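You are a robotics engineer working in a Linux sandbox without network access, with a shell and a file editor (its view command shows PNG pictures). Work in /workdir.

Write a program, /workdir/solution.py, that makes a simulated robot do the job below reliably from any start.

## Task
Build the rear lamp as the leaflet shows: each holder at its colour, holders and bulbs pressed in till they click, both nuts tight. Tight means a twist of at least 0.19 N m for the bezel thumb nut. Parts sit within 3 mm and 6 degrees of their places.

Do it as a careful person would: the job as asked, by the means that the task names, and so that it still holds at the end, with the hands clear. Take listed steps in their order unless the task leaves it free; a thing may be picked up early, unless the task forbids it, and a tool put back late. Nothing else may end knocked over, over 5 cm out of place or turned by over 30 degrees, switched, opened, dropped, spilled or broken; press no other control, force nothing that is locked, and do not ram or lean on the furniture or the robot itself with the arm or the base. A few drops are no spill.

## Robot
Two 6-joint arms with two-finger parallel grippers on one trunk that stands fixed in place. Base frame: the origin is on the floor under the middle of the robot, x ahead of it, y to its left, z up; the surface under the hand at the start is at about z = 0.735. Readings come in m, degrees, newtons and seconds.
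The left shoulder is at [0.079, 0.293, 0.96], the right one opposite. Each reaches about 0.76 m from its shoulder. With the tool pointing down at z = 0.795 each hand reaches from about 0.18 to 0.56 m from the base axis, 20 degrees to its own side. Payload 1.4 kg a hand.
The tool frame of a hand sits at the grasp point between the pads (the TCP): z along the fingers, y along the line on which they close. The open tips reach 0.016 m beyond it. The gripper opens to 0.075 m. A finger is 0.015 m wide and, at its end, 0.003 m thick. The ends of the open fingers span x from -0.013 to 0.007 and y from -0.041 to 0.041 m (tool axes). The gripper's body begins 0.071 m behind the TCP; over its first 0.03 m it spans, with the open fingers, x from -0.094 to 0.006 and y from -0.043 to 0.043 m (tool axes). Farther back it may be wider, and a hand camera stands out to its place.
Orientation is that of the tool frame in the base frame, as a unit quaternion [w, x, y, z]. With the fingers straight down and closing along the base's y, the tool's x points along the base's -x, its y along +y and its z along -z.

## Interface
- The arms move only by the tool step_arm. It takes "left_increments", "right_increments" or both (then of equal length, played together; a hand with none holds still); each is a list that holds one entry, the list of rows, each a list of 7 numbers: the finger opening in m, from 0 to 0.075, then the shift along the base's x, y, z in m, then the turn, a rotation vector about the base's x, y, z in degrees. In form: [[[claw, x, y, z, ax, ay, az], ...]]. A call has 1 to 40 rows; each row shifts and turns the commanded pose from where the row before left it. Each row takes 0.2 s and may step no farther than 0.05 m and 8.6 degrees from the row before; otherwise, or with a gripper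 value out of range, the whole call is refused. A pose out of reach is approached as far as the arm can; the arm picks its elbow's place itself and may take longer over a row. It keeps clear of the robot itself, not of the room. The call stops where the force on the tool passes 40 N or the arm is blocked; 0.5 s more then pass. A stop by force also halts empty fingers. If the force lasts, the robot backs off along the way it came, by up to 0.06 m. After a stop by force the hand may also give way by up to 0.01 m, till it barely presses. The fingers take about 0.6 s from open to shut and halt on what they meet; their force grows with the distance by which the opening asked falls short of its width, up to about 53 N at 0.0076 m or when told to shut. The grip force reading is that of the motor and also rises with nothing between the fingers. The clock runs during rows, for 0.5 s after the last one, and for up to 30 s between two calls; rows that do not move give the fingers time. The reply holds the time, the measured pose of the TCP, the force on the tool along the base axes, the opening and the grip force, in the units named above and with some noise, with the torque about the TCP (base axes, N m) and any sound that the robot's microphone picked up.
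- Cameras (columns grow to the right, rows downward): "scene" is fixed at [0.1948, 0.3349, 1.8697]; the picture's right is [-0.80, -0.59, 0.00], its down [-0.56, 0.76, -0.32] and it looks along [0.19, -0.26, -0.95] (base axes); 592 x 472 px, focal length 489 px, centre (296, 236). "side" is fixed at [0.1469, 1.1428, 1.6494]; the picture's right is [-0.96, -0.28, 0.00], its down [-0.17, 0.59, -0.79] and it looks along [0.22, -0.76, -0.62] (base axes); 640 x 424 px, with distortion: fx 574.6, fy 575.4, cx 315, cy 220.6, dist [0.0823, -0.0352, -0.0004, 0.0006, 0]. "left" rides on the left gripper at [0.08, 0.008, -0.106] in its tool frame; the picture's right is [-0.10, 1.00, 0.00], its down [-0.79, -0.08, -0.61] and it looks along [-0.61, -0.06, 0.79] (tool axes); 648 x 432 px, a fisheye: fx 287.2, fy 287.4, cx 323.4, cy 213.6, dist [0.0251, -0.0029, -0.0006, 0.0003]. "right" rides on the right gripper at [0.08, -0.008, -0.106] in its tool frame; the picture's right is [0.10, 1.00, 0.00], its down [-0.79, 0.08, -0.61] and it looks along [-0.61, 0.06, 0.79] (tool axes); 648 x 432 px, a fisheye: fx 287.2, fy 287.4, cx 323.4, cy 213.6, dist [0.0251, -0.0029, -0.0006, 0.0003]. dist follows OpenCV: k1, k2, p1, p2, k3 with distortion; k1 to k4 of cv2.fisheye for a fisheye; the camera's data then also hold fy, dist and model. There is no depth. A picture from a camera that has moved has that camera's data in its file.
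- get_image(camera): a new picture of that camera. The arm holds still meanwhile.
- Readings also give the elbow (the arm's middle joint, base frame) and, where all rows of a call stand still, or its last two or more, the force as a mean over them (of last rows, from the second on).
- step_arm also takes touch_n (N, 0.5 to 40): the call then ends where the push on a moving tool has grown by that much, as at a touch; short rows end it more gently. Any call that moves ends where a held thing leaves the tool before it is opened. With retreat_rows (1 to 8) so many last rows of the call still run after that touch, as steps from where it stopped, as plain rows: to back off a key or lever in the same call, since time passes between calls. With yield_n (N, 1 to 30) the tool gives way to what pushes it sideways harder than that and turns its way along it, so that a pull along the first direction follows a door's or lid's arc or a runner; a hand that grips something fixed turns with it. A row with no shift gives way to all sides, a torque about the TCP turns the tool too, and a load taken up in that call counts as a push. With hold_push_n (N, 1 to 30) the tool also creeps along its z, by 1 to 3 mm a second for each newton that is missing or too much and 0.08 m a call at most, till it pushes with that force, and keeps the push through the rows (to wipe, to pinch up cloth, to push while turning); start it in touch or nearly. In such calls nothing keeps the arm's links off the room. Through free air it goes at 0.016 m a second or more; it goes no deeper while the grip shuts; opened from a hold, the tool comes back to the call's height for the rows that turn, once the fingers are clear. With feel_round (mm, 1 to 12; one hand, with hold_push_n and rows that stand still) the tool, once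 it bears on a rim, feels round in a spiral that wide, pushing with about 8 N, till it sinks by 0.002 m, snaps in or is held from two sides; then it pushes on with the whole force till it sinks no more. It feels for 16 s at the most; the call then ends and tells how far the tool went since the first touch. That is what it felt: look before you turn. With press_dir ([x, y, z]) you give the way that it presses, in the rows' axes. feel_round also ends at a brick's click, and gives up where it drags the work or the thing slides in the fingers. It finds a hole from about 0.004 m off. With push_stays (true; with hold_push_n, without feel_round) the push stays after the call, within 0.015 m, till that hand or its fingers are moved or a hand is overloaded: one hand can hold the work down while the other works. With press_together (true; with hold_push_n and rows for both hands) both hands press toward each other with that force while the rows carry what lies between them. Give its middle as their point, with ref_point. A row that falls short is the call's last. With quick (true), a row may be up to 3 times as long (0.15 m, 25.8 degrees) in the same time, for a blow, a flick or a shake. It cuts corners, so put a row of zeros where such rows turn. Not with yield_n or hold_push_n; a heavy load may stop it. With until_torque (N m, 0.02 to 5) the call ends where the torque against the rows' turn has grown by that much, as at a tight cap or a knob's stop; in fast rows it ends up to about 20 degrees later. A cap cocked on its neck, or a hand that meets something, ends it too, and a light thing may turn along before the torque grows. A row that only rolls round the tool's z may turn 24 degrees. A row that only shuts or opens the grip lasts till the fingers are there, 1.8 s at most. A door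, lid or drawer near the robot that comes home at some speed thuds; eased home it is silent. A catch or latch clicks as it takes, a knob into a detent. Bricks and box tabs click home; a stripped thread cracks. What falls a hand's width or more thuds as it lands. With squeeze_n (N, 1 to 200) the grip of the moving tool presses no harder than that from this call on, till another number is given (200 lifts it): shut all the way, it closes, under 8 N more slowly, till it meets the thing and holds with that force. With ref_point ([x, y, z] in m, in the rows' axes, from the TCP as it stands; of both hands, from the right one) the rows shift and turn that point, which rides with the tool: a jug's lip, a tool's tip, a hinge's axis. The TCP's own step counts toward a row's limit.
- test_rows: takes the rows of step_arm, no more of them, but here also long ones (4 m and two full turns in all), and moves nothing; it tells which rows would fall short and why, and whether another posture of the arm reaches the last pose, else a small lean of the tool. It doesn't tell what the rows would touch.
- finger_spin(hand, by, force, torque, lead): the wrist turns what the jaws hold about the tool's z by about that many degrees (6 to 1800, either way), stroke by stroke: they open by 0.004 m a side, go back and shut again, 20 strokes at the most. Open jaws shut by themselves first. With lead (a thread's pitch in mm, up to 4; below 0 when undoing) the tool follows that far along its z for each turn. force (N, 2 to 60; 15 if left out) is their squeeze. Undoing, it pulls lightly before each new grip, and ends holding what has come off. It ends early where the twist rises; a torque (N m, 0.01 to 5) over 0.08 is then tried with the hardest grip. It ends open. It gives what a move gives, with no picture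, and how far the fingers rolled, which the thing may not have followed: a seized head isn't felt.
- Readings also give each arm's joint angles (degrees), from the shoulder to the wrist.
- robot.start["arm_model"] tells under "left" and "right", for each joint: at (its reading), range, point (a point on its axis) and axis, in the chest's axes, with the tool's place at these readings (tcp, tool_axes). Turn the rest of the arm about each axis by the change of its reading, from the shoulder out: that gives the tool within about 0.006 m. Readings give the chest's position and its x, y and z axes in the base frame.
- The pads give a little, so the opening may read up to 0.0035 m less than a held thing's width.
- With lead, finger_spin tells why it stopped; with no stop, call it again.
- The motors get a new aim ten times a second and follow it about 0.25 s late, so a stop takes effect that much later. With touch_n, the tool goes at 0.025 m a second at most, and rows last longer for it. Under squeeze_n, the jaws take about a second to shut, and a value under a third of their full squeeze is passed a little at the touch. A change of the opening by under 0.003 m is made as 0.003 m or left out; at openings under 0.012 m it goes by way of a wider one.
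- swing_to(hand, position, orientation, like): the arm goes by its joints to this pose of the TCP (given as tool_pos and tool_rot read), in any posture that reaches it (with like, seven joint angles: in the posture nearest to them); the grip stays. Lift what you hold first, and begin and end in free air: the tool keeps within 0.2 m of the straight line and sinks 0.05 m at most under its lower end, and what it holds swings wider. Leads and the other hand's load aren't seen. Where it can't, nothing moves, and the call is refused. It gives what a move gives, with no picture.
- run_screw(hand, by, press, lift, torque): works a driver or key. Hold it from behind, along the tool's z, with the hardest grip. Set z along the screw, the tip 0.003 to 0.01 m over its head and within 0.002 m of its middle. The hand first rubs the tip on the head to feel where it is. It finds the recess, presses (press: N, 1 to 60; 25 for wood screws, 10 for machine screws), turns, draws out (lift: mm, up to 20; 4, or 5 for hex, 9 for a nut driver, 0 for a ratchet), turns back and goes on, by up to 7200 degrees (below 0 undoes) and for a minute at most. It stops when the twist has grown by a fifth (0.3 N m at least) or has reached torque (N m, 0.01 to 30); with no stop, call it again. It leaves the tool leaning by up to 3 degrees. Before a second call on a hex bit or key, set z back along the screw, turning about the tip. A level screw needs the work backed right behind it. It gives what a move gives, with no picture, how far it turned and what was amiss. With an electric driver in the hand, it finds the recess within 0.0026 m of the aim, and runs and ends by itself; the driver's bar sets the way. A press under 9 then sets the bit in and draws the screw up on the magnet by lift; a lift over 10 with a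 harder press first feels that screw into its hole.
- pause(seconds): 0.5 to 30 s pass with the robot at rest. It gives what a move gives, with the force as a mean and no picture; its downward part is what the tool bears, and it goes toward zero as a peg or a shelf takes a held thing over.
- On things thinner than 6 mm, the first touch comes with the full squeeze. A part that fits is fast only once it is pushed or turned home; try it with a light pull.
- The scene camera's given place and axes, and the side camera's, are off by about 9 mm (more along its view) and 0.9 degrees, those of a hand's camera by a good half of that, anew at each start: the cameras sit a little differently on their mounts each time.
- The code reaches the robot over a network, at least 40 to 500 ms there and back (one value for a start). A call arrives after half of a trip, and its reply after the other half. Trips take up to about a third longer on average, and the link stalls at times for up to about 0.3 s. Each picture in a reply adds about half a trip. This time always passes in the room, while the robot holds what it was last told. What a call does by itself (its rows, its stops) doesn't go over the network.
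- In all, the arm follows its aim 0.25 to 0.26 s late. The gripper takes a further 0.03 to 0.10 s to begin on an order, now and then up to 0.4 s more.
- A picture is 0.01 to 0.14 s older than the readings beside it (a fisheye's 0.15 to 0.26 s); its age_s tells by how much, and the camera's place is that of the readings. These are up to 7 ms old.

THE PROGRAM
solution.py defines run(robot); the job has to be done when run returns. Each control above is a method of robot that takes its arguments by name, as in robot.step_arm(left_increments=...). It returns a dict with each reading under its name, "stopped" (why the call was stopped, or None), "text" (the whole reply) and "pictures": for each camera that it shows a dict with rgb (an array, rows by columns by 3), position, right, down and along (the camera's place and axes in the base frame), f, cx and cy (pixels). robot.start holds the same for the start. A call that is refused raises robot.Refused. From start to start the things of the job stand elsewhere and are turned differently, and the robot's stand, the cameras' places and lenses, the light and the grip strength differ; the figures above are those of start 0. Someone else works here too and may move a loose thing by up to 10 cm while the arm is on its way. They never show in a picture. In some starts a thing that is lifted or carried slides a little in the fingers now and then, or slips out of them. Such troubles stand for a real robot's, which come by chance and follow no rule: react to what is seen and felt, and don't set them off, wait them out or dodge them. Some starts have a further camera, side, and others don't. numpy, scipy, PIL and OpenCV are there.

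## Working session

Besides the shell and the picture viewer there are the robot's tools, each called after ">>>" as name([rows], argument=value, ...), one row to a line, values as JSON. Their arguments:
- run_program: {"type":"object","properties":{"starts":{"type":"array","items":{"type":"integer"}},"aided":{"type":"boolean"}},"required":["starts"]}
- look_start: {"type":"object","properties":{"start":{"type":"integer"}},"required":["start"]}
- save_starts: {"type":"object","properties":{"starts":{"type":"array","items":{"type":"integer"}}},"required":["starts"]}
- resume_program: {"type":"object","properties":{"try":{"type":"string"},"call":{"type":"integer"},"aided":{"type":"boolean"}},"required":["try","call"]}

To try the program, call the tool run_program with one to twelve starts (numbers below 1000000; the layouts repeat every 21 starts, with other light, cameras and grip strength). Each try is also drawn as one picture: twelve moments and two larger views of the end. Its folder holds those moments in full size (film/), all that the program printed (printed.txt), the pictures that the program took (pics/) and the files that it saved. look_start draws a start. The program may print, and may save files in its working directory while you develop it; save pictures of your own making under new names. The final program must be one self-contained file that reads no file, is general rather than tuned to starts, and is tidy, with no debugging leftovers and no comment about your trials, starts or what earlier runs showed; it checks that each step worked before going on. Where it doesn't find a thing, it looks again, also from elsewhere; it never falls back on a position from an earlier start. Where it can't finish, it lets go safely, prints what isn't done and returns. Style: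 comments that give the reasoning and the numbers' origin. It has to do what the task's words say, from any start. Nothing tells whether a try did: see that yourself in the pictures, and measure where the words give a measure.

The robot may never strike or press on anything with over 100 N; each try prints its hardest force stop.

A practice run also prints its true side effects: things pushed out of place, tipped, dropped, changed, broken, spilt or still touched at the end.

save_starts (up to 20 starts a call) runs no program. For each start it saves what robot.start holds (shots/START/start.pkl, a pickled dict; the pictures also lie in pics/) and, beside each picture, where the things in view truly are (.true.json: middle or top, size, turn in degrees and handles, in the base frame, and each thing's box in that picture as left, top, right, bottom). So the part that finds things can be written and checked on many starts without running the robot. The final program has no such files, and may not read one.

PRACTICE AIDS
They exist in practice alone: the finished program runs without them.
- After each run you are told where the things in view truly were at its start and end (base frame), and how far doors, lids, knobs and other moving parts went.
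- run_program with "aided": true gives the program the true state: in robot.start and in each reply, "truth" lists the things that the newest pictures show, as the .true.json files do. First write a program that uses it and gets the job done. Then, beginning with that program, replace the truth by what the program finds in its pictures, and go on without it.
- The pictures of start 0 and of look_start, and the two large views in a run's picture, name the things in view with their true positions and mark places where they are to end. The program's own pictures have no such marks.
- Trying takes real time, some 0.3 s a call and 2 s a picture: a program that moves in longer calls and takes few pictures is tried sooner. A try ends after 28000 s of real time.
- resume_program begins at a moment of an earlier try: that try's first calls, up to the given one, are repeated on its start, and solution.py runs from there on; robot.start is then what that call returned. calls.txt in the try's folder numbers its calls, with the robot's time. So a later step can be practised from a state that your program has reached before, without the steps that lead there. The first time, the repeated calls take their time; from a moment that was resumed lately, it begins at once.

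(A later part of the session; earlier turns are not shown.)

```bash
cd /workdir && cat src/p5_find* src/p5b_parts*
```

```text
# ----------------------------------------------------------------------------------------------
# Finding things
# ----------------------------------------------------------------------------------------------

# Colours against the table's, as View.colours gives them, with their spread.
COLOURS = {"orange": ((0.55, -0.34, 0.4), (0.12, 0.14, 0.5)),
           "red": ((1.0, 0.06, 0.3), (0.25, 0.1, 0.6)),
           "blue": ((-0.14, 0.58, 0.1), (0.12, 0.15, 0.6)),
           "white": ((0.14, 0.16, 0.55), (0.08, 0.08, 0.25)),
           "deck": ((0.19, 0.11, -0.6), (0.1, 0.1, 0.3))}


def likeness(colours, name):
    mean, sd = COLOURS[name]
    return np.exp(-0.5 * np.sum(((colours - np.float32(mean)) / np.float32(sd)) ** 2, -1))


def ring_mean(image, inner, outer):
    """The mean of an image over a ring round each pixel."""
    r = np.hypot(*np.meshgrid(span(outer, 1), span(outer, 1)))
    ring = np.float32((r >= inner) & (r <= outer))
    return cv2.filter2D(np.float32(image), -1, ring / ring.sum(), borderType=cv2.BORDER_CONSTANT)


def find_rings(view):
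    """Rough places of the sockets' coloured rings on the dark deck, from one picture."""
    cell, eye = 1.5 * MM, view.camera.p
    cells = span(0.3, cell)
    plane = grid(eye[0] + cells, eye[1] + cells, [TABLE + DECK * MM]).reshape(len(cells), len(cells), 3)
    uv = view.project(plane)
    colours, shown = sample(view.colours(), uv), sample(view.open_pixels(), uv, cv2.INTER_NEAREST)
    dark = shown * (colours[..., 2] < cv2.dilate(colours[..., 2] * shown, np.ones((21, 21))) - 0.3)
    setting = ring_mean(dark, 14, 18) * ring_mean(dark, 0, 4) * (ring_mean(shown, 0, 13) > 0.98)
    rings = {}
    for name in SOCKETS:
        score = ring_mean(likeness(colours, name), 6.5, 10.5) * setting
        if score.max() > 0.2:
            rings[name] = plane.reshape(-1, 3)[score.argmax()]
    spaced = lambda a, b: abs(np.linalg.norm(rings[a] - rings[b]) / abs(SOCKETS[a] - SOCKETS[b]) / MM - 1) < 0.2
    return {a: place for a, place in rings.items() if any(spaced(a, b) for b in rings if b != a)}


def calibrate_on_housing(views):
    """Finds the housing, and with it the arms' errors: first from the rings, then from all edges."""
    rings = [find_rings(view) for view in views]
    places = {name: [r[name] for r in rings if name in r] for name in SOCKETS}
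    if min(map(len, places.values())) < 2:
        raise Trouble("the housing's four sockets are not in sight")
    row = np.array([np.median(p, 0) for p in places.values()])
    along = row[-1] - row[0]
    housing = Body(HOUSING, flat(*row.mean(0)[:2], TABLE, np.arctan2(along[1], along[0]))).expect_level(0.05, 20 * DEG)
    sightings = [(view, np.repeat([[SOCKETS[name] * MM, 0, DECK * MM] for name in r], 2, 0),
                  np.repeat(view.project(np.array(list(r.values()))), 2, 0), np.tile(np.eye(2), (len(r), 1)))
                 for view, r in zip(views, rings) if r]

    def measure(reach):
        for view, local, seen, normal in sightings:
            points = housing.pose.out(local)
            uv = view.project(points)
            offset = np.sum((seen - uv) * normal, 1)
            yield view, housing, points, uv, normal, offset, 1 / (1 + (offset / reach) ** 2) ** 2, np.arange(len(uv))

    views = [s[0] for s in sightings]
    arms = list({view.arm.hand: view.arm for view in views}.values())
    adjust(views, [housing], measure, (80, 40, 20, 10, 5, 3), arms=arms)
    fit(views, [housing], arms=arms)
    return housing


def search_flat(views, shape, foot, xs, ys, yaws):
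    """The level pose within these bounds whose top edges are best borne out by the pictures.
    The pictures' edges are gathered in a map for each height, over which the shape is slid."""
    cell = 2 * MM
    local, tangents, _ = shape.seen_from(EZ)
    level = np.abs(tangents[:, 2]) < 0.1
    local, tangents = local[level][::2], tangents[level][::2]
    heights, layer = np.unique(np.round(local[:, 2] / (3 * MM)), return_inverse=True)
    pad = int(shape.radius / cell) + 2
    nx, ny = int(np.ptp(xs) / cell) + 1, int(np.ptp(ys) / cell) + 1
    plane = grid(xs[0] + cell * np.arange(-pad, nx + pad), ys[0] + cell * np.arange(-pad, ny + pad), [foot])
    maps, weight = np.zeros((len(heights), 8, len(plane)), np.float32), np.full((len(heights), 1, len(plane)), 0.5)
    for view in views:
        near = np.nonzero(np.linalg.norm(plane - view.camera.p, axis=1) < 0.36)[0]
        for k in range(len(heights)):
            points = plane[near] + EZ * local[layer == k, 2].mean()
            uv = view.project(points)
            shown = sample(view.open_pixels(), uv, cv2.INTER_NEAREST) > 0
            points, uv = points[shown], uv[shown]
            dx, dy = view.project(points + EX * MM) - uv, view.project(points + EY * MM) - uv
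            for way, angle in enumerate(np.arange(8) * np.pi / 8):
                maps[k, way, near[shown]] += view.edge_support(uv, (dx * np.cos(angle) + dy * np.sin(angle))[:, ::-1] * [1, -1])
            weight[k, 0, near[shown]] += 1
    maps = np.float32(maps / weight).reshape(len(heights), 8, nx + 2 * pad, ny + 2 * pad)
    found = []
    for yaw in yaws:
        steps = np.round(local @ turn(2, yaw).T / cell).astype(int) + pad
        ways = np.round((np.arctan2(tangents[:, 1], tangents[:, 0]) + yaw) * 8 / np.pi).astype(int) % 8
        score = sum(maps[k, way, i:i + nx, j:j + ny] for k, way, (i, j, _) in zip(layer, ways, steps))
        i, j = np.unravel_index(score.argmax(), score.shape)
        found.append((score[i, j], flat(xs[0] + i * cell, ys[0] + j * cell, foot, yaw)))
    return Body(shape, max(found, key=lambda f: f[0])[1]).expect_level(5 * MM, 2 * DEG)


def support(views, body, shifts, others=()):
    """How well the pictures' edges bear out the body, at each of these shifts from its pose."""
    total, count = np.zeros(len(shifts)), 0
    for view in views:
        local, tangents, _ = body.visible_edges(view, others)
        points = body.pose.out(local)
        normal = view.across(points, tangents @ body.pose.R.T)[1]
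        total += view.edge_support(view.project(points + shifts[:, None]), normal).sum(1)
        count += len(points)
    return total / (count + 20)


# Tints against the table's: middle, direction of the long axis (degrees), long and short spread.
PAINTS = {"table": ((-0.01, 0), 0, 0.04, 0.04), "wood": ((0.375, -0.18), -60, 0.07, 0.028),
          "grey": ((0.18, 0.08), -63, 0.08, 0.04), "orange": ((0.71, -0.75), -75, 0.28, 0.09),
          "red": ((1.2, 0.02), 0, 0.27, 0.13), "blue": ((-0.18, 0.62), 0, 0.12, 0.13),
          "brass": ((0.32, -0.5), -72, 0.18, 0.055), "amber": ((0.62, -0.14), -45, 0.16, 0.1)}
PAINT_OF = {"white": "grey", "clear": "grey", ("lens", "amber"): "orange"}


def paint_of(sort):
    return list(PAINTS).index(PAINT_OF.get(sort) or PAINT_OF.get(sort[1], sort[1]))


def paint_maps(view):
    """For each paint, the chance that a pixel shows it (0 to 255)."""
    if "paints" not in view.cache:
        tints = cv2.GaussianBlur(view.tints(), (0, 0), 0.8)
        odds = []
        for middle, way, *sd in PAINTS.values():
            d = (tints - np.float32(middle)) @ np.float32(turn(2, way * DEG)[:2, :2] / sd)
            odds.append(1 / np.square(np.square(1 + (d[..., 0] ** 2 + d[..., 1] ** 2) / 6)) / np.float32(np.sqrt(np.prod(sd))))
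        view.cache["paints"] = (255 * np.array(odds) / (sum(odds) + 0.01)).astype(np.uint8)
    return view.cache["paints"]


def blank_out(view, bodies):
    """Takes the grey furniture out of a view's grey paint, so that grey parts stand out, and the
    leaflet, which has pictures of all the parts, out of the view altogether."""
    rows, cols = view.rgb.shape[:2]
    rays = view.ray(grid(np.arange(0, rows, 2) + 0.5, np.arange(0, cols, 2) + 0.5)[:, ::-1])
    for body in bodies:
        if body.shape.grey:
            met = np.any([box.met_by(body.pose.into(view.camera.p), rays @ body.pose.R)
                          for box in body.shape.solids if isinstance(box, Box)], 0)
            layer = view.open_pixels() if body.shape is LEAFLET else paint_maps(view)[list(PAINTS).index("grey")]
            layer *= np.kron(~met.reshape(rows // 2, -1), np.ones((2, 2), bool))


def room_distance(points, bodies, reach=15 * MM):
    """Distance of points to the table, or to the nearest body that is within reach of them."""
    x, y, z = (np.ascontiguousarray(points[..., i]) for i in range(3))
    gap, low, high = z - TABLE, np.array([x.min(), y.min(), z.min()]) if x.size else 0, [x.max(), y.max(), z.max()] if x.size else 0
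    for body in bodies:
        middle, radius = body.middle, body.shape.radius
        if np.linalg.norm(middle - np.clip(middle, low, high)) < radius + np.max(reach):
            near = (x - middle[0]) ** 2 + (y - middle[1]) ** 2 + (z - middle[2]) ** 2 < (radius + reach) ** 2
            gap[near] = np.minimum(gap[near], body.distance(points[near]))
    return gap


class Votes:
    """Cells of space over the table, each with the share of views that show each paint there."""
    CELL = 4 * MM

    def __init__(self, views, xs, ys, top=56 * MM):
        axes = np.arange(*xs, self.CELL), np.arange(*ys, self.CELL), TABLE + np.arange(6 * MM, top, 1.5 * self.CELL)
        self.size, self.cells = tuple(map(len, axes)), grid(*axes)
        votes, self.weight = np.zeros((len(PAINTS), len(self.cells)), np.float32), np.zeros(len(self.cells), np.float32)
        for view in views:
            reach = np.linalg.norm(self.cells - view.camera.p, axis=1)
            near = np.nonzero(reach < 0.34)[0]
            uv = view.project(self.cells[near])
            shown = sample(view.open_pixels(), uv, cv2.INTER_NEAREST) > 0
            near, (col, row) = near[shown], np.round(uv[shown]).astype(int).T
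            votes[:, near] += paint_maps(view)[:, row, col] / 255 * (0.2 / reach[near]) ** 2
            self.weight[near] += (0.2 / reach[near]) ** 2
        self.share = votes / (self.weight + 0.3)

    def peaks(self, sort, bodies, count):
        """Places where a part of this sort may be, likeliest first."""
        kind, share = KINDS[sort[0]], self.share[paint_of(sort)].reshape(self.size)
        blur = kind.width / 4 / self.CELL
        share = ndimage.gaussian_filter(share, (blur, blur, 0)) - ndimage.gaussian_filter(share, (2.5 * blur, 2.5 * blur, 0))
        some = share > 0.02
        height = room_distance(self.cells[some.ravel()], bodies)
        share[some] *= np.exp(-0.5 * ((height - min(kind.width, kind.length) / 2) / (7 * MM)) ** 2)
        tops = np.nonzero(((share == ndimage.maximum_filter(share, (5, 5, 9))) & (share > 0.03)).ravel())[0]
        places = self.cells[tops[np.argsort(-share.ravel()[tops])]]
        taken = [body for body in bodies if isinstance(body, Part)]
        return [place for place in places
                if all(np.linalg.norm((place - part.middle)[:2]) > part.kind.width / 2 + 4 * MM for part in taken)][:count]


def views_of(views, point, radius, count=7):
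    """The nearest views that show a ball round the point."""
    ball = point + radius * np.r_[np.eye(3), -np.eye(3)[:2]]
    ranked = sorted((np.linalg.norm(view.camera.p - point) / (view.sees(ball).mean() ** 2 + 1e-3), i) for i, view in enumerate(views))
    return [views[i] for reach, i in ranked[:count] if reach < FARTHEST]


def unrest(kind, poses, bodies):
    """By how much a part at these poses sinks into things, or lacks support to some side."""
    skin = poses.out(kind.skin)
    gap = room_distance(skin, bodies)
    out = turn(2, np.arange(8) * np.pi / 4)[..., 0] @ np.swapaxes(skin - poses.out(kind.middle[None]), -1, -2)
    return np.maximum(-gap.min(-1), np.where(out > -3 * MM, gap[..., None, :], 1).min(-1).max(-1))


def likely_poses(views, sort, centre, bodies, count=3):
    """Tries a part in every direction and at every shift within reach against the pictures'
    edges and paints. A small shift only slides its outline, so each view is scored once."""
    kind, frames = KINDS[sort[0]], directions(14 * DEG)
    shifts = grid(span(15 * MM, 1.5 * MM), span(15 * MM, 1.5 * MM), span(10 * MM, 2 * MM))
    score = np.zeros((len(frames), len(shifts)), np.float32)
    for view in views:
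        toward = unit(view.camera.p - centre) @ frames
        R = frames @ turn(2, np.arctan2(toward[:, 1], toward[:, 0]))
        outline = kind.outlines[np.round(np.arccos(np.clip(toward[:, 2], -1, 1)) / np.pi * 36).astype(int)]
        pose = Pose(centre - R @ kind.middle, R)
        uv, normal = view.across(pose.out(outline[..., :3]).reshape(-1, 3), (outline[..., 3:] @ np.swapaxes(R, 1, 2)).reshape(-1, 3))
        way = np.round(np.arctan2(normal[:, 1], normal[:, 0]) * 8 / np.pi).astype(int).reshape(len(R), -1) % 8
        slide = np.round(view.project(centre + shifts) - view.project(centre)).astype(int)
        low, size, pad = slide.min(0), np.ptp(slide, axis=0) + 1, 200
        shown = view.open_pixels()
        maps = np.concatenate([view.edge_maps(), paint_maps(view)[None, paint_of(sort)]]) * shown + 60 * (1 - shown)
        windows = np.lib.stride_tricks.sliding_window_view(np.pad(maps, ((0, 0), (pad, pad), (pad, pad)), constant_values=60), size[::-1], (1, 2))
        for layer, pixels, weight in ((way, uv.reshape(len(R), -1, 2), 0.7), (8, view.project(pose.out(kind.core)), 0.3)):
            corner = np.clip(np.round(pixels).astype(int) + low + pad, 0, np.array(windows.shape[2:0:-1]) - 1)
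            total = windows[layer, corner[..., 1], corner[..., 0]].sum(1, dtype=np.uint16)
            score += total[:, slide[:, 1] - low[1], slide[:, 0] - low[0]] * np.float32(weight / 255 / pixels.shape[1] / len(views))
    best = np.argpartition(-score, 6, axis=1)[:, :6].ravel()
    which = np.repeat(np.arange(len(frames)), 6)
    poses = Pose(centre + shifts[best] - frames[which] @ kind.middle, frames[which])
    score = score[which, best] - 0.015 * np.maximum(unrest(kind, poses, bodies) / MM - 2.5, 0)
    score += usualness(poses.axis)
    found = []
    for k in np.argsort(-score):
        if score[k] < max(0.2, score.max() - 0.06) or len(found) == count:
            break
        if all(angle_between(poses[k].axis, pose.axis) > 40 * DEG for pose in found):
            found.append(poses[k])
    return found


def paint_share(views, part, others):
    """How much of what shows of the part has its paint."""
    points, shares = part.pose.out(part.kind.core), []
    for view in views:
        shown = view.sees(points)
        for body in others:
            shown &= ~body.hides(points, view.camera.p)
        shares += list(sample(paint_maps(view)[paint_of(part.sort)], view.project(points[shown])) / 255)
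    return np.mean(shares) if shares else 0.0


FIXED = VIEW_SD / 100
PRESENT = 0.33                  # real parts rate 0.4 (clear bulbs) to 0.9, bare table under 0.2


def rating(views, part, others):
    """How well the pictures bear out the part at its pose, by its edges and its paint (0 to 1)."""
    return agreement(views, part, others)[0] ** 0.7 * paint_share(views, part, others) ** 0.3


def usualness(axis):
    """Parts mostly stand, often lie, and are hardly ever upside down."""
    return 0.02 * axis[..., 2] + 0.02 * (axis[..., 2] > 0.9)


def refine(views, part, others, resting=False):
    """Fits a part to the views, which stay as they were, and rates the result. One that rests
    squarely on something keeps its height and tilt, and is the likelier for it."""
    tools = [view.tool for view in views]
    part.expect(*(([3 * MM, 3 * MM, 0.2 * MM], [0.2 * DEG, 0.2 * DEG, 8 * DEG]) if resting else ([3 * MM] * 3, [6 * DEG] * 3)))
    fit(views, [part], others, (3, 2), view_sd=VIEW_SD / 2)
    merit = rating(views, part, others) + usualness(part.pose.axis) + 0.06 * resting
    for view, tool in zip(views, tools):
        view.put(tool)
    return merit - 0.04 * max(abs(unrest(part.kind, part.pose, others)) / MM - 1.2, 0)


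def at_rest(kind, pose, bodies):
    """The pose set square on what is under it, standing or lying, if it is near such a rest."""
    tilt = min((0, kind.lies, np.pi), key=lambda tilt: abs(np.arccos(np.clip(pose.axis[2], -1, 1)) - tilt))
    R, pivot = turn(2, np.arctan2(*pose.axis[1::-1])) @ turn(1, tilt), EZ * kind.grips[0]
    heights = span(6 * MM, 0.4 * MM)[:, None] * EZ
    poses = Pose(pose.out(pivot) - R @ pivot + heights, np.tile(R, (len(heights), 1, 1)))
    wobble = np.abs(unrest(kind, poses, bodies))
    return poses[wobble.argmin()] if wobble.min() < 1 * MM and angle_between(R[:, 2], pose.axis) < 25 * DEG else None


def candidates(views, sort, pose, others):
    """The part fitted freely from this pose and, where it can, set square: (merit, part) for each."""
    free = Part(sort, pose)
    found = [(refine(views, free, others), free)]
    square = at_rest(free.kind, pose, others) or at_rest(free.kind, free.pose, others)
    if square:
        part = Part(sort, square)
        found.append((refine(views, part, others, True), part))
    for merit, part in found: part.merit = merit   #D
    return found


def rack_places(kind, bodies):
    """The poses in which parts of this kind stand in the rack's holes."""
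    y, z = {"holder": (RAILS[0][0], 9.8), "bulb": (RAILS[1][0], 7.5)}.get(kind.name, (None, None))
    return [body.pose @ flat(x * MM, y * MM, z * MM) for body in bodies if body.shape is RACK and z for x in RACK_HOLES]


def find_parts(views, wanted, bodies, xs, ys, hints=()):
    """The wanted parts (sort: number) that show within the bounds, beside the known bodies.
    Besides the places that the paints point to, the hints' poses and the rack's holes are tried."""
    for view in views:
        blank_out(view, bodies)
    votes, found = Votes(views, xs, ys), []
    for kind in dict.fromkeys(KINDS[name] for name, _ in wanted):
        rated, known = [], bodies + found
        for sort in [sort for sort in wanted if sort[0] == kind.name and wanted[sort] > 0]:
            tries = [(pose.out(kind.middle), pose) for pose in rack_places(kind, bodies) + [h.pose for h in hints if h.sort == sort]]
            tries = [(centre, pose) for centre, pose in tries if xs[0] < centre[0] < xs[1] and ys[0] < centre[1] < ys[1]]
            for centre, given in tries + [(centre, None) for centre in votes.peaks(sort, known, 2 * wanted[sort] + 2)]:
                near, others = views_of(views, centre, kind.width / 2), [b for b in known if b.distance(centre) < 0.06]
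                for pose in [] if len(near) < 2 else [given] if given else likely_poses(near, sort, centre, others):
                    rated += candidates(near, sort, pose, others)
        find_parts.log = getattr(find_parts, "log", [])[-300:] + [p for _, p in rated]   #D
        for merit, part in sorted(rated, key=lambda r: -r[0]):
            crowded = any(part.crowds(other) for other in bodies + found if isinstance(other, Part))
            if merit > PRESENT and not crowded and sum(p.sort == part.sort for p in found) < wanted[part.sort]:
                found.append(part)
    return found


def find_table_ends(views):
    """How far to the right and to the left the table has been seen. A wall stands at its right
    end, and a bench beyond its left one."""
    ys = span(0.95, 4 * MM)
    cells, table = grid(np.arange(0.25, 0.7, 0.01), ys, [TABLE]), False
    for view in views:
        uv = view.project(cells)
        table |= (sample(paint_maps(view)[0] * view.open_pixels(), uv) > 200) & (np.linalg.norm(cells - view.camera.p, axis=1) < 0.7)
    ys = ys[table.reshape(-1, len(ys)).mean(0) > 0.25]
    return np.array([ys.min(), ys.max()])


def find_leaflet(views, bezel):
    """The leaflet stands behind the bezel, and hides a strip of the table that is as wide as itself."""
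    votes = Votes(views, (bezel.pose.p[0] - 0.05, bezel.pose.p[0] + 0.26), (bezel.pose.p[1] - 0.45, bezel.pose.p[1] + 0.45), 7 * MM)
    table, found = votes.share[0].reshape(votes.size[:2]), []
    cells = grid(span(0.12, Votes.CELL), span(0.26, Votes.CELL), [0]).reshape(61, -1, 3)
    for yaw in -np.pi / 2 + span(16 * DEG, 1 * DEG):
        along, behind = np.abs(cells @ turn(2, yaw)[:, 0]), cells @ turn(2, yaw)[:, 1]
        hidden = (along < 0.21) & (behind > 0) & (behind < 0.03)
        around = (along < 0.235) & (behind > -0.012) & (behind < 0.03) & ~hidden
        score = cv2.filter2D(table, -1, np.float32(around / around.sum() - 2 * hidden / hidden.sum()), borderType=cv2.BORDER_CONSTANT)
        score[:20] = score[-12:] = -1
        found.append((score.max(), flat(*votes.cells[score.argmax(), :2], TABLE, yaw)))
    return Body(LEAFLET, max(found, key=lambda f: f[0])[1].shifted(EX * 7 * MM))       # the cells lie 6 mm up
```

```bash
cd /workdir && cat src/p6_rig* src/p7_plan*
```

```text
# ----------------------------------------------------------------------------------------------
# Moving. Poses are true ones; the arm's model turns them into what the motors have to read.
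# ----------------------------------------------------------------------------------------------

WIDE = 0.075
STIFFNESS = np.array([80, 80, 80, 10, 10, 10])      # of the joints, N m per rad: their lag under a known push


class Rig:
    def __init__(self, robot):
        self.robot, self.reply, self.clicks = robot, robot.start, 0
        self.arms = {hand: Arm(hand) for hand in HANDS}
        self.mount = dict(RECKONED_MOUNT)
        self.aim = {hand: self.reading(hand) for hand in HANDS}       # the commanded poses
        self.drift = {hand: np.zeros(6) for hand in HANDS}            # the model's error just here
        self.opening = {hand: WIDE for hand in HANDS}

    def reading(self, hand):
        turned = Rotation.from_quat(np.roll(self.reply[hand + "_tool_rot"], -1))
        return Pose(self.reply[hand + "_tool_pos"], turned.as_matrix())

    def joints(self, hand):
        return self.arms[hand].inverse(self.reading(hand))

    def tool(self, hand):
        return self.arms[hand].true_pose(self.joints(hand)).nudged(self.drift[hand])

    def lag(self, hand):
        return self.arms[hand].inverse(self.aim[hand]) - self.joints(hand)

    def width(self, hand):
        return self.reply[hand + "_gripper_width"]

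    def force(self, hand):
        return np.array(self.reply.get(hand + "_mean force") or self.reply[hand + "_force"])

    def look(self, hand):
        """A picture is older than its pose, so it only counts once the arm has come to rest."""
        for _ in range(3):
            before = self.reading(hand)
            picture = self.call("get_image", camera=hand)["pictures"][hand]
            if np.linalg.norm(self.reading(hand).p - before.p) < 0.4 * MM:
                break
            log("still moving", self.reading(hand).minus(before) / s6)   #D
        return View(picture, self.arms[hand], self.mount[hand], self.width(hand))

    def trust(self, view):
        """Moves from here on start at the place where this view was found to be."""
        self.drift[view.arm.hand] = view.tool.minus(view.reckoned())

    def call(self, control, **arguments):
        try:
            reply = getattr(self.robot, control)(**arguments)
        except self.robot.Refused as refusal:
            raise Trouble(f"{control} was refused: {refusal}")
        dbg.heard(reply, control)   #D
        self.reply = {**{key: value for key, value in self.reply.items() if "mean" not in key}, **reply}
        self.clicks += sum(line.startswith("heard") and ("snap" in line or "click" in line) for line in reply["text"].split("\n"))
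        return reply

    def play(self, paths, **options):
        """Sends the hands through lists of commanded poses. Returns why they stopped, or None."""
        longest = max(map(len, paths.values()))
        for first in range(0, longest, 40):
            rows, passed = {}, {hand: [self.aim[hand]] for hand in paths}
            for hand, path in paths.items():
                passed[hand] += [path[min(i, len(path) - 1)] for i in range(first, min(first + 40, longest))]
                steps = [b.minus(a) for a, b in zip(passed[hand], passed[hand][1:])]
                rows[hand + "_increments"] = [[[self.opening[hand], *map(float, s[:3]), *map(float, s[3:] / DEG)] for s in steps]]
            stopped = self.call("step_arm", **rows, **options)["stopped"]
            for hand in paths:          # a stop sets the command back to where the tool is
                self.aim[hand] = self.reading(hand) if stopped else passed[hand][-1]
            if stopped:
                return stopped
        return None

    def run(self, paths, **options):
        """As play, for moves that nothing should stop."""
        stopped = self.play(paths, **options)
        if stopped:
            raise Trouble(f"a move was stopped ({stopped})")

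    def joint_path(self, hand, goals, pace=0.035):
        """Commanded poses along straight lines in joint space, within a row's limits."""
        arm, path = self.arms[hand], []
        q = arm.inverse(self.aim[hand])
        for goal in goals:
            fine = arm.forward(np.linspace(q, goal, 21))
            fastest = max(np.linalg.norm(np.diff(fine.p, axis=0), axis=1).max() / pace,
                          np.linalg.norm(logm(fine.R[1:] @ np.swapaxes(fine.R[:-1], 1, 2)), axis=1).max() / (230 * DEG * pace))
            path += [arm.forward(x) for x in np.linspace(q, goal, int(20 * fastest) + 2)[1:]]
            path, q = path + path[-1:], goal           # a row of rest keeps the lagging arm from cutting the corner
        return path

    def go(self, hand, *poses, pace=0.035):
        """A move through free air."""
        arm = self.arms[hand]
        self.drift[hand] = np.zeros(6)
        path = self.joint_path(hand, [arm.joints_for(pose) for pose in poses], pace)
        self.run({hand: path + path[-1:]})
        if np.abs(self.lag(hand)).max() > 3 * DEG:     # more than friction: the robot has reset its command
            log("aim lost", hand, self.lag(hand) / DEG)   #D
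            self.aim[hand] = self.reading(hand)

    def command_for(self, hand, pose, lag):
        arm = self.arms[hand]
        return arm.forward(arm.joints_for(pose.nudged(-self.drift[hand])) + lag)

    def line(self, hand, goal, pace=0.01):
        """Takes the tool straight to the goal. Friction keeps each joint behind its command by
        about as much as on the last move, provided that it goes on the same way."""
        lag = self.lag(hand)
        path = [self.command_for(hand, pose, lag) for pose in between(self.tool(hand), goal, pace)]
        self.run({hand: path + path[-1:]})

    def push(self, hand, pose, lag, newtons, point):
        """Leads the tool to this pose and pushes down through this point. The joints are springs,
        so each is commanded past its place by its own share of the load."""
        _, pivots, axes = self.arms[hand].chain(self.joints(hand))
        wind = np.sum(axes * np.cross(point - pivots, -EZ * newtons), -1) / STIFFNESS
        path = between(self.aim[hand], self.command_for(hand, pose, lag + wind), 4 * MM)
        return self.play({hand: path + path[-1:] * 2})

    def set_fingers(self, hand, opening, **options):
        self.opening[hand] = float(np.clip(opening, 0, WIDE))
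        self.play({hand: [self.aim[hand]] * 3}, **options)


def between(start, goal, pace):
    """Even steps from one pose to another; a turn counts as if on a lever of 0.27 m."""
    step = goal.minus(start)
    n = int(max(np.linalg.norm(step[:3]), np.linalg.norm(step[3:]) * 0.27) / pace) + 1
    return [start.nudged(step * (i + 1) / n) for i in range(n)]


# ----------------------------------------------------------------------------------------------
# Planning: what the hand would touch, ways through the room, places to look from, and grips
# ----------------------------------------------------------------------------------------------

TIP = FINGER[1, 2]


def hand_balls(opening):
    """Centres (tool frame) and radii of balls that cover the hand. The margin that they
    include grows from nothing at the fingertips to 5 mm at the body."""
    balls = []
    for z in (15.5, 13, 9, 4, -1, -6, -12, -19, -27, -36, -46, -58):
        back = np.interp(-z, [-15.5, -13.7, 41.2, 66], [-5.5, -6.7, -54.6, -77])
        thick = np.interp(-z, [-15.5, 11.8, 53.2, 66], [2.7, 7.5, 24.8, 30])
        radius, step = np.interp(-z, [-6, 6, 50], [0, 1, 4]), np.interp(-z, [-6, 50], [4.5, 12])
        balls += [(x, side * (opening / 2 / MM + y), z, radius) for side in (-1, 1)
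                  for x in np.linspace(back, 6.7, int((6.7 - back) / step) + 2) for y in np.linspace(0, thick, int(thick / 12) + 2)]
    balls += [(x, y, -78, 20) for x, y in grid(np.linspace(-82, -6, 5), np.linspace(-38, 38, 5))]
    balls += [(x, y, -108, 32) for x, y in grid([-68, -20], [-26, 26])]
    balls += [(80, 0, -106, 29), (50, 0, -125, 20), (22, 0, -125, 20), (-44, 0, -160, 55)]      # camera, its stalk, wrist
    balls = np.array(balls) * MM
    return balls[:, :3], balls[:, 3]


class Room:
    """Everything that the arms have to keep clear of."""
    DECK_EDGE, DECK_TOP = 0.17, 0.87          # the robot's own deck juts over the table's front edge

    def __init__(self):
        self.bodies, self.ends = [], np.array([-0.55, 0.55])

    def others(self, *without):
        return [body for body in self.bodies if body not in without]

    def distance(self, points, without=(), reach=15 * MM):
        x, y, z = np.moveaxis(points, -1, 0)
        walls = np.minimum(np.minimum(y - self.ends[0], self.ends[1] + 0.03 - y), np.maximum(x - self.DECK_EDGE, z - self.DECK_TOP))
        return np.minimum(walls, room_distance(points, self.others(*without), reach))

    def clearance(self, arm, poses, opening, load=(), without=()):
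        """How near hand, forearm and load (points in the tool frame) come to anything at each pose."""
        centres, radii = hand_balls(opening)
        joints = arm.chain(arm.joints_for(poses))[1]
        points = np.concatenate([poses.out(np.r_[centres, np.reshape(load, (-1, 3))]), joints[:, 2:4], joints[:, 2:4].mean(1, keepdims=True)], 1)
        radii = np.r_[radii, np.zeros(len(load)), [0.055] * 3]
        return np.minimum((self.distance(points, without, radii + 20 * MM) - radii).min(-1), 20 * MM)

    def strain(self, arm, poses, opening, without=()):
        """What speaks against each pose (about 1 for a small flaw): little clearance, a joint
        near its limit, a leaning tool. Infinite where it is out of reach or something is in the way."""
        slack, tilt, side = arm.slack(poses) / DEG, np.arccos(np.clip(-poses.axis[:, 2], -1, 1)) / DEG, np.abs(poses.R[:, 2, 1])
        cost = np.where((slack > 0) & (tilt < 66) & (side < 0.67), np.maximum(2 - slack / 7, 0) ** 2 + (tilt / 45) ** 2 + 3 * side, np.inf)
        some = np.isfinite(cost)
        if some.any():
            cost[some] += tightness(self.clearance(arm, poses[some], opening, without=without))
        return cost


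def tightness(gap):
    return np.where(gap > -1 * MM, np.maximum(2 - gap / (2 * MM), 0) ** 2, np.inf)


def lowest(poses, opening, load=()):
    """Height over the table of the lowest point of hand and load."""
    centres, radii = hand_balls(opening)
    return (poses.out(np.r_[centres, np.reshape(load, (-1, 3))])[..., 2] - np.r_[radii, np.zeros(len(load))]).min(-1) - TABLE


def stack(poses):
    return Pose([pose.p for pose in poses], [pose.R for pose in poses])


OVER_PARTS = 65 * MM            # clears every loose part, also one that has been moved unseen


def route(room, arm, start, goal, opening, load=()):
    """Poses that lead clear from start to goal: up, across, and down, as low as will do."""
    ends = stack([start, goal])
    low, need = lowest(ends, opening, load), min(15 * MM, room.clearance(arm, ends, opening, load).min() - 2 * MM)
    for height, pull in sorted(grid(OVER_PARTS + np.array([0, 0.03, 0.06, 0.1, 0.15]), [0, 0.015, 0.05, 0.12]).tolist(), key=sum):
        inward = unit((arm.base - ends.p) * [1, 1, 0]) * np.clip(arm.distance(ends.p) - 0.27, 0, pull)[:, None]
        raised = ends.shifted(EZ * np.maximum(height - low, 0)[:, None] + inward)
        stops = stack([start, raised[0], raised[1], goal])
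        if arm.slack(raised).min() < min(0, arm.slack(ends).min() - 1e-3):
            continue
        q = arm.joints_for(stops)
        legs = [arm.true_pose(np.linspace(a, b, int(np.abs(b - a).max() / (2.5 * DEG)) + 4)) for a, b in zip(q, q[1:])]
        if lowest(legs[1], opening, load).min() > OVER_PARTS - 10 * MM and all(room.clearance(arm, leg, opening, load).min() > need for leg in legs):
            return [stops[i] for i in (1, 2, 3) if i == 3 or np.abs(q[i] - q[i - 1]).max() > 0.2 * DEG and (i == 1 or np.abs(q[3] - q[2]).max() > 0.2 * DEG)]
    raise NoWay("there is no clear way for the arm")


def viewpoints(room, arm, point, count, seen_from=()):
    """Tool poses from which the camera sees the point from near by, and from other sides than
    those it has been seen from."""
    heading, tilt, sight, distance = grid(arm.bearing(point) + span(100 * DEG, 25 * DEG), np.arange(-20, 56, 15) * DEG,
                                          np.array([10, 24, 42]) * DEG, [0.18, 0.21, 0.26]).T
    R = lean(heading, tilt)
    toward = -(R @ turn(1, -sight))[..., 2]                # sight: angle from the fingers' direction, away from the camera
    poses = Pose(point + toward * distance[:, None] - R @ RECKONED_MOUNT[arm.hand].p, R)
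    cost = distance / 0.05 + (sight > 0.6) + np.abs(heading - arm.bearing(point)) * 0.4 + np.maximum(0.75 - toward[:, 2], 0) * 10
    usable = (arm.slack(poses) > 12 * DEG) & (lowest(poses, WIDE) > OVER_PARTS + 5 * MM)
    if usable.any():
        usable[usable] = room.clearance(arm, poses[usable], WIDE) > 18 * MM
    sameness = lambda direction: 5 * np.exp(-(angle_between(toward, direction) / (30 * DEG)) ** 2)
    cost, chosen = np.where(usable, cost, np.inf) + sum(sameness(eye - point) for eye in seen_from), []
    while len(chosen) < count and np.isfinite(cost.min()):
        chosen.append(cost.argmin())
        cost += sameness(toward[chosen[-1]])
        cost[chosen[-1]] = np.inf
    return [poses[k] for k in sorted(chosen, key=lambda k: heading[k])]


def way_out(pose):
    """The direction, as near upward as can be, in which open fingers slide off what is between them."""
    return unit(EZ - pose.R[..., 1] * pose.R[..., 2, 1, None])


def grips(point, bite, headings, leans):
    """Tool poses (body frame) that close on a point, with the fingertips `bite` beyond it."""
    R = lean(*grid(headings, leans).T)
    return Pose(point - R[..., 2] * (TIP - bite), R)


def taking(room, arm, body, holds, width):
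    """The cost of taking the body with each of the holds, and the opening to come with."""
    poses, options = body.pose @ holds, []
    for play, price in ((11 * MM, 0), (7 * MM, 0.7), (4 * MM, 2.5)):
        options.append(room.strain(arm, poses, min(width + play, WIDE)) + price)
    cost, some = np.min(options, 0), np.isfinite(np.min(options, 0))
    if some.any():
        cost[some] += tightness(room.clearance(arm, poses[some], width, without=[body]) + 2 * MM)
    return cost, np.minimum(width + np.array([11, 7, 4])[np.argmin(options, 0)] * MM, WIDE)


def way_is_clear(room, arm, pose, opening, without=()):
    """Whether the hand can come down to this pose, no nearer to anything than it is at the end."""
    poses = stack([pose.shifted(way_out(pose) * rise * MM) for rise in (0, 4, 8, 13, 19, 26, 34, 43, 55)])
    gap = room.clearance(arm, poses, opening, without=without)
    return gap.min() > min(gap[0], 3 * MM) - 1 * MM and arm.slack(poses).min() > -1e-9


def placing(room, arm, places, hold, width, without=(), extra=0):
    """The best of the places (poses of the body) for a hand with this hold, and its cost."""
    poses = places @ hold
    cost = room.strain(arm, poses, min(width + LET_GO, WIDE), without) + extra
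    for k in np.argsort(cost)[:6]:
        if np.isfinite(cost[k]) and way_is_clear(room, arm, poses[k], min(width + LET_GO, WIDE), without):
            return cost[k], places[k]
    return np.inf, None


LET_GO = 8 * MM                 # by this much the fingers open to leave a part
SPINS = np.arange(-180, 180, 15) * DEG


def spun(pose):
    """A round part's pose, turned every way about its axis."""
    return pose @ Pose(np.zeros((len(SPINS), 3)), turn(2, SPINS))


def free_spot(room, arms, without=()):
    """A bare place on the table that these arms reach easily."""
    spots = grid(np.arange(0.25, 0.5, 0.015), span(0.48, 0.015), [TABLE + 0.005])
    free = np.min([body.distance(spots) for body in room.others(*without)] + [spots[:, 1] - room.ends[0] - 0.08], 0)
    far = np.max([np.abs(arm.distance(spots) - 0.31) for arm in arms], 0)
    return spots[np.argmin(np.maximum(0.09 - free, 0) ** 2 * 4 + far ** 2 + (free < 0.04))] - EZ * 0.005


class Grip:
    """How a hand takes a body: the tool's pose in the body's frame, the body's width there, and the
    opening to come with. `final` tells whether a part can go into the lamp in this grip."""

    def __init__(self, hand, hold, width, opening, final=False):
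        self.hand, self.hold, self.width, self.opening, self.final = hand, hold, width, opening, final


# The most that the tool may lean while a part goes home: presses need the force in line with the
# wrist, and a nut is turned about the tool's z. A bulb can also be stood loosely in its holder.
MOST_LEAN = {"holder": 11 * DEG, "bulb": 11 * DEG, "cup": 46 * DEG, "lens": 46 * DEG, "nut": 0.1 * DEG}


def finishers(arms, kind, seat):
    """The arms that reach a seat with the tool upright."""
    return [arm for arm in arms if arm.slack(spun(seat) @ grips(EZ * kind.grips[0], kind.bite, [0], [0])[0]).max() > 5 * DEG]


def relay_spot(room, arms, arm, part, seat):
    """Where this arm can set a part down for the arm that will finish with it."""
    able = finishers(arms, part.kind, seat) or [arm]
    return free_spot(room, [arm, arm if arm in able else able[0]], [part])


def plan_grip(room, arms, part, seat, lay_price):
    """The best next grip on a part: one that serves at its seat too, else one that brings it to a
    bare place on the table, standing if it can, where it can be taken anew."""
    kind, least, best = part.kind, np.inf, None
    part.pose = Pose(part.pose.p, turn(2, np.arctan2(*part.pose.axis[1::-1])) @ turn(1, np.arccos(np.clip(part.pose.axis[2], -1, 1))))
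    leans, headings = np.arange(-180, 180, 5) * DEG, np.arange(0, 360, 10) * DEG
    styles = [(0, kind.grips[0], kind.bite), (1, kind.grips[0], 3 * MM)] + [(1.5, height, 4.5 * MM) for height in kind.grips[1:]]
    for arm in sorted(arms, key=lambda arm: arm.distance(part.pose.p)):
        spot = relay_spot(room, arms, arm, part, seat)
        for odd, height, bite in styles:
            if odd >= least:
                continue
            holds, width, final = grips(EZ * height, bite, headings, leans), kind.width_at(height), height == kind.grips[0]
            cost, opening = taking(room, arm, part, holds, width)
            cost = (cost + odd).reshape(len(headings), len(leans))
            for j in np.argsort(cost.min(0)):
                usable = [i * len(leans) + j for i in np.argsort(cost[:, j])[:4] if cost[i, j] < least]
                k = next((k for k in usable if way_is_clear(room, arm, part.pose @ holds[k], opening[k])), None)
                if k is not None:
                    grip = Grip(arm.hand, holds[k], width, opening[k], final)
                    total = cost.flat[k] + plan_place(room, arm, part, grip, seat, spot, lay_price, least - cost.flat[k])[0]
                    if total < least:
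                        least, best = total, grip
    if best is None:
        raise Trouble(f"the fingers cannot get at the {part}")
    log("grip", best.hand, "cost", least, "tilt", np.arccos(-(part.pose @ best.hold).axis[2]) / DEG, "opening", best.opening / MM)   #D
    return best


def plan_place(room, arm, part, grip, seat, spot, lay_price, limit=np.inf, leeway=0):
    """Where this grip best brings the part: the cost, the purpose, and the part's pose there."""
    square = Pose(R=turn(2, np.arctan2(grip.hold.R[0, 1], grip.hold.R[1, 1])))      # the closing line along the part's y
    hold, best = square @ grip.hold, (np.inf, None, None)
    for purpose, price, places, extra in destinations(room, arm, part, grip.final, seat, spot, np.arctan2(hold.axis[0], -hold.axis[2]), lay_price, leeway):
        if price < min(limit, best[0]):
            cost, place = placing(room, arm, places, hold, grip.width, [part], extra)
            if price + cost < best[0]:
                best = price + cost, purpose, place @ square
    return best


def destinations(room, arm, part, final, seat, spot, leaning, lay_price, leeway):
    """Where a hold with this lean can bring a part: purpose, its price, the poses, their own prices."""
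    kind = part.kind
    if final and abs(leaning) < MOST_LEAN[kind.name] + leeway:
        yield "home", abs(leaning), spun(seat), 0
    elif final and kind.name == "bulb" and abs(leaning) < 66 * DEG:
        yield "loose", 1.5 + (leaning < 0), spun(seat), 0       # leaning backward, the globe hides the holder
    # The hand can lean by some 40 degrees either way before it meets the table, which is hardly enough
    # to stand up a lying part. Let go a little askew, the part rights itself: it would topple at 25.
    for askew in np.array([0, 6, 12]) * DEG if kind.name != "bulb" and abs(leaning) < 66 * DEG else ():
        R = turn(2, SPINS) @ turn(1, np.sign(leaning) * askew)
        yield "stand", 2.5 + 20 * leeway + (askew / (9 * DEG)) ** 2, set_on(kind, spot, R), 0
    if abs(leaning) > 25 * DEG:
        places = set_on(kind, spot, turn(2, SPINS) @ turn(1, np.sign(leaning) * kind.lies))
        toward = np.arctan2(places.axis[:, 1], places.axis[:, 0]) + np.pi
        after = places.out(EZ[None] * kind.grips[0])[:, 0], lean(toward, 40 * DEG)       # the hold that will stand it up
        after = Pose(after[0] - after[1][..., 2] * (TIP - kind.bite), after[1])
        yield "lay", lay_price + 20 * leeway, places, np.minimum(room.strain(arm, after, kind.width + LET_GO, [part]), 6) - 0.8


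def set_on(kind, spot, R):
    """The poses with these axes at which a part touches the table with its middle over the spot."""
    return Pose(spot - R @ kind.middle - EZ * ((kind.skin - kind.middle) @ R[0, 2]).min(), R)


# Holds on the bezel, a plate of 5 mm: across its width, with the fingertips just over what it lies
# on, and through its two middle holes, which lets the hand lean as far as the reach needs.
ACROSS_BEZEL = grips(EZ * 2.5 * MM, 2 * MM, [0, np.pi], np.array([-7, -3, 3]) * DEG)
BY_WEB = grips(EZ * 2.5 * MM, 5 * MM, [np.pi / 2, -np.pi / 2], np.arange(0, 54, 3) * DEG)


def plan_carry(room, arms, body, holds, width, places, extra=0):
    """The best hand, hold and place for carrying a flat body: cost, grip and place."""
    best = np.inf, None, None
    for arm in arms:
        poses, opening = body.pose @ holds, min(width + 11 * MM, WIDE)
        cost = room.strain(arm, poses.shifted(EZ * 3 * MM), opening, [body])
        for k in np.argsort(cost)[:4]:
            if cost[k] < best[0]:
                lifted = places.shifted(EZ * max(0, -lowest(places[:1] @ holds[k], width)[0]))
                total = cost[k] + room.strain(arm, (lifted @ holds[k]).shifted(EZ * 3 * MM), opening, [body]) + extra
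                if total.min() < best[0]:
                    best = total.min(), Grip(arm.hand, holds[k], width, opening), lifted[total.argmin()]
    return best


def bezel_spots(room, arms, bezel):
    """Bare places on the table where the bezel can be taken across its width, and their prices."""
    x, y, yaw = grid(np.arange(0.39, 0.48, 0.015), span(0.24, 0.03), bezel.pose.yaw + span(45 * DEG, 7.5 * DEG)).T
    places = Pose(np.c_[x, y, np.full(len(x), TABLE)], turn(2, yaw))
    rim = places.out(bezel.skin[bezel.skin[:, 2] > 0])
    free = np.minimum(np.min([body.distance(rim).min(1) for body in room.others(bezel)], 0), 25 * MM)
    keep = np.nonzero(free > max(free.max() - 10 * MM, 3 * MM))[0]
    after = np.min([room.strain(arm, (places[keep] @ ACROSS_BEZEL[k]).shifted(EZ * 4 * MM), WIDE, [bezel]) for arm in arms for k in (0, 3)], 0)
    return places[keep], after + (25 * MM - free[keep]) / (10 * MM)
```

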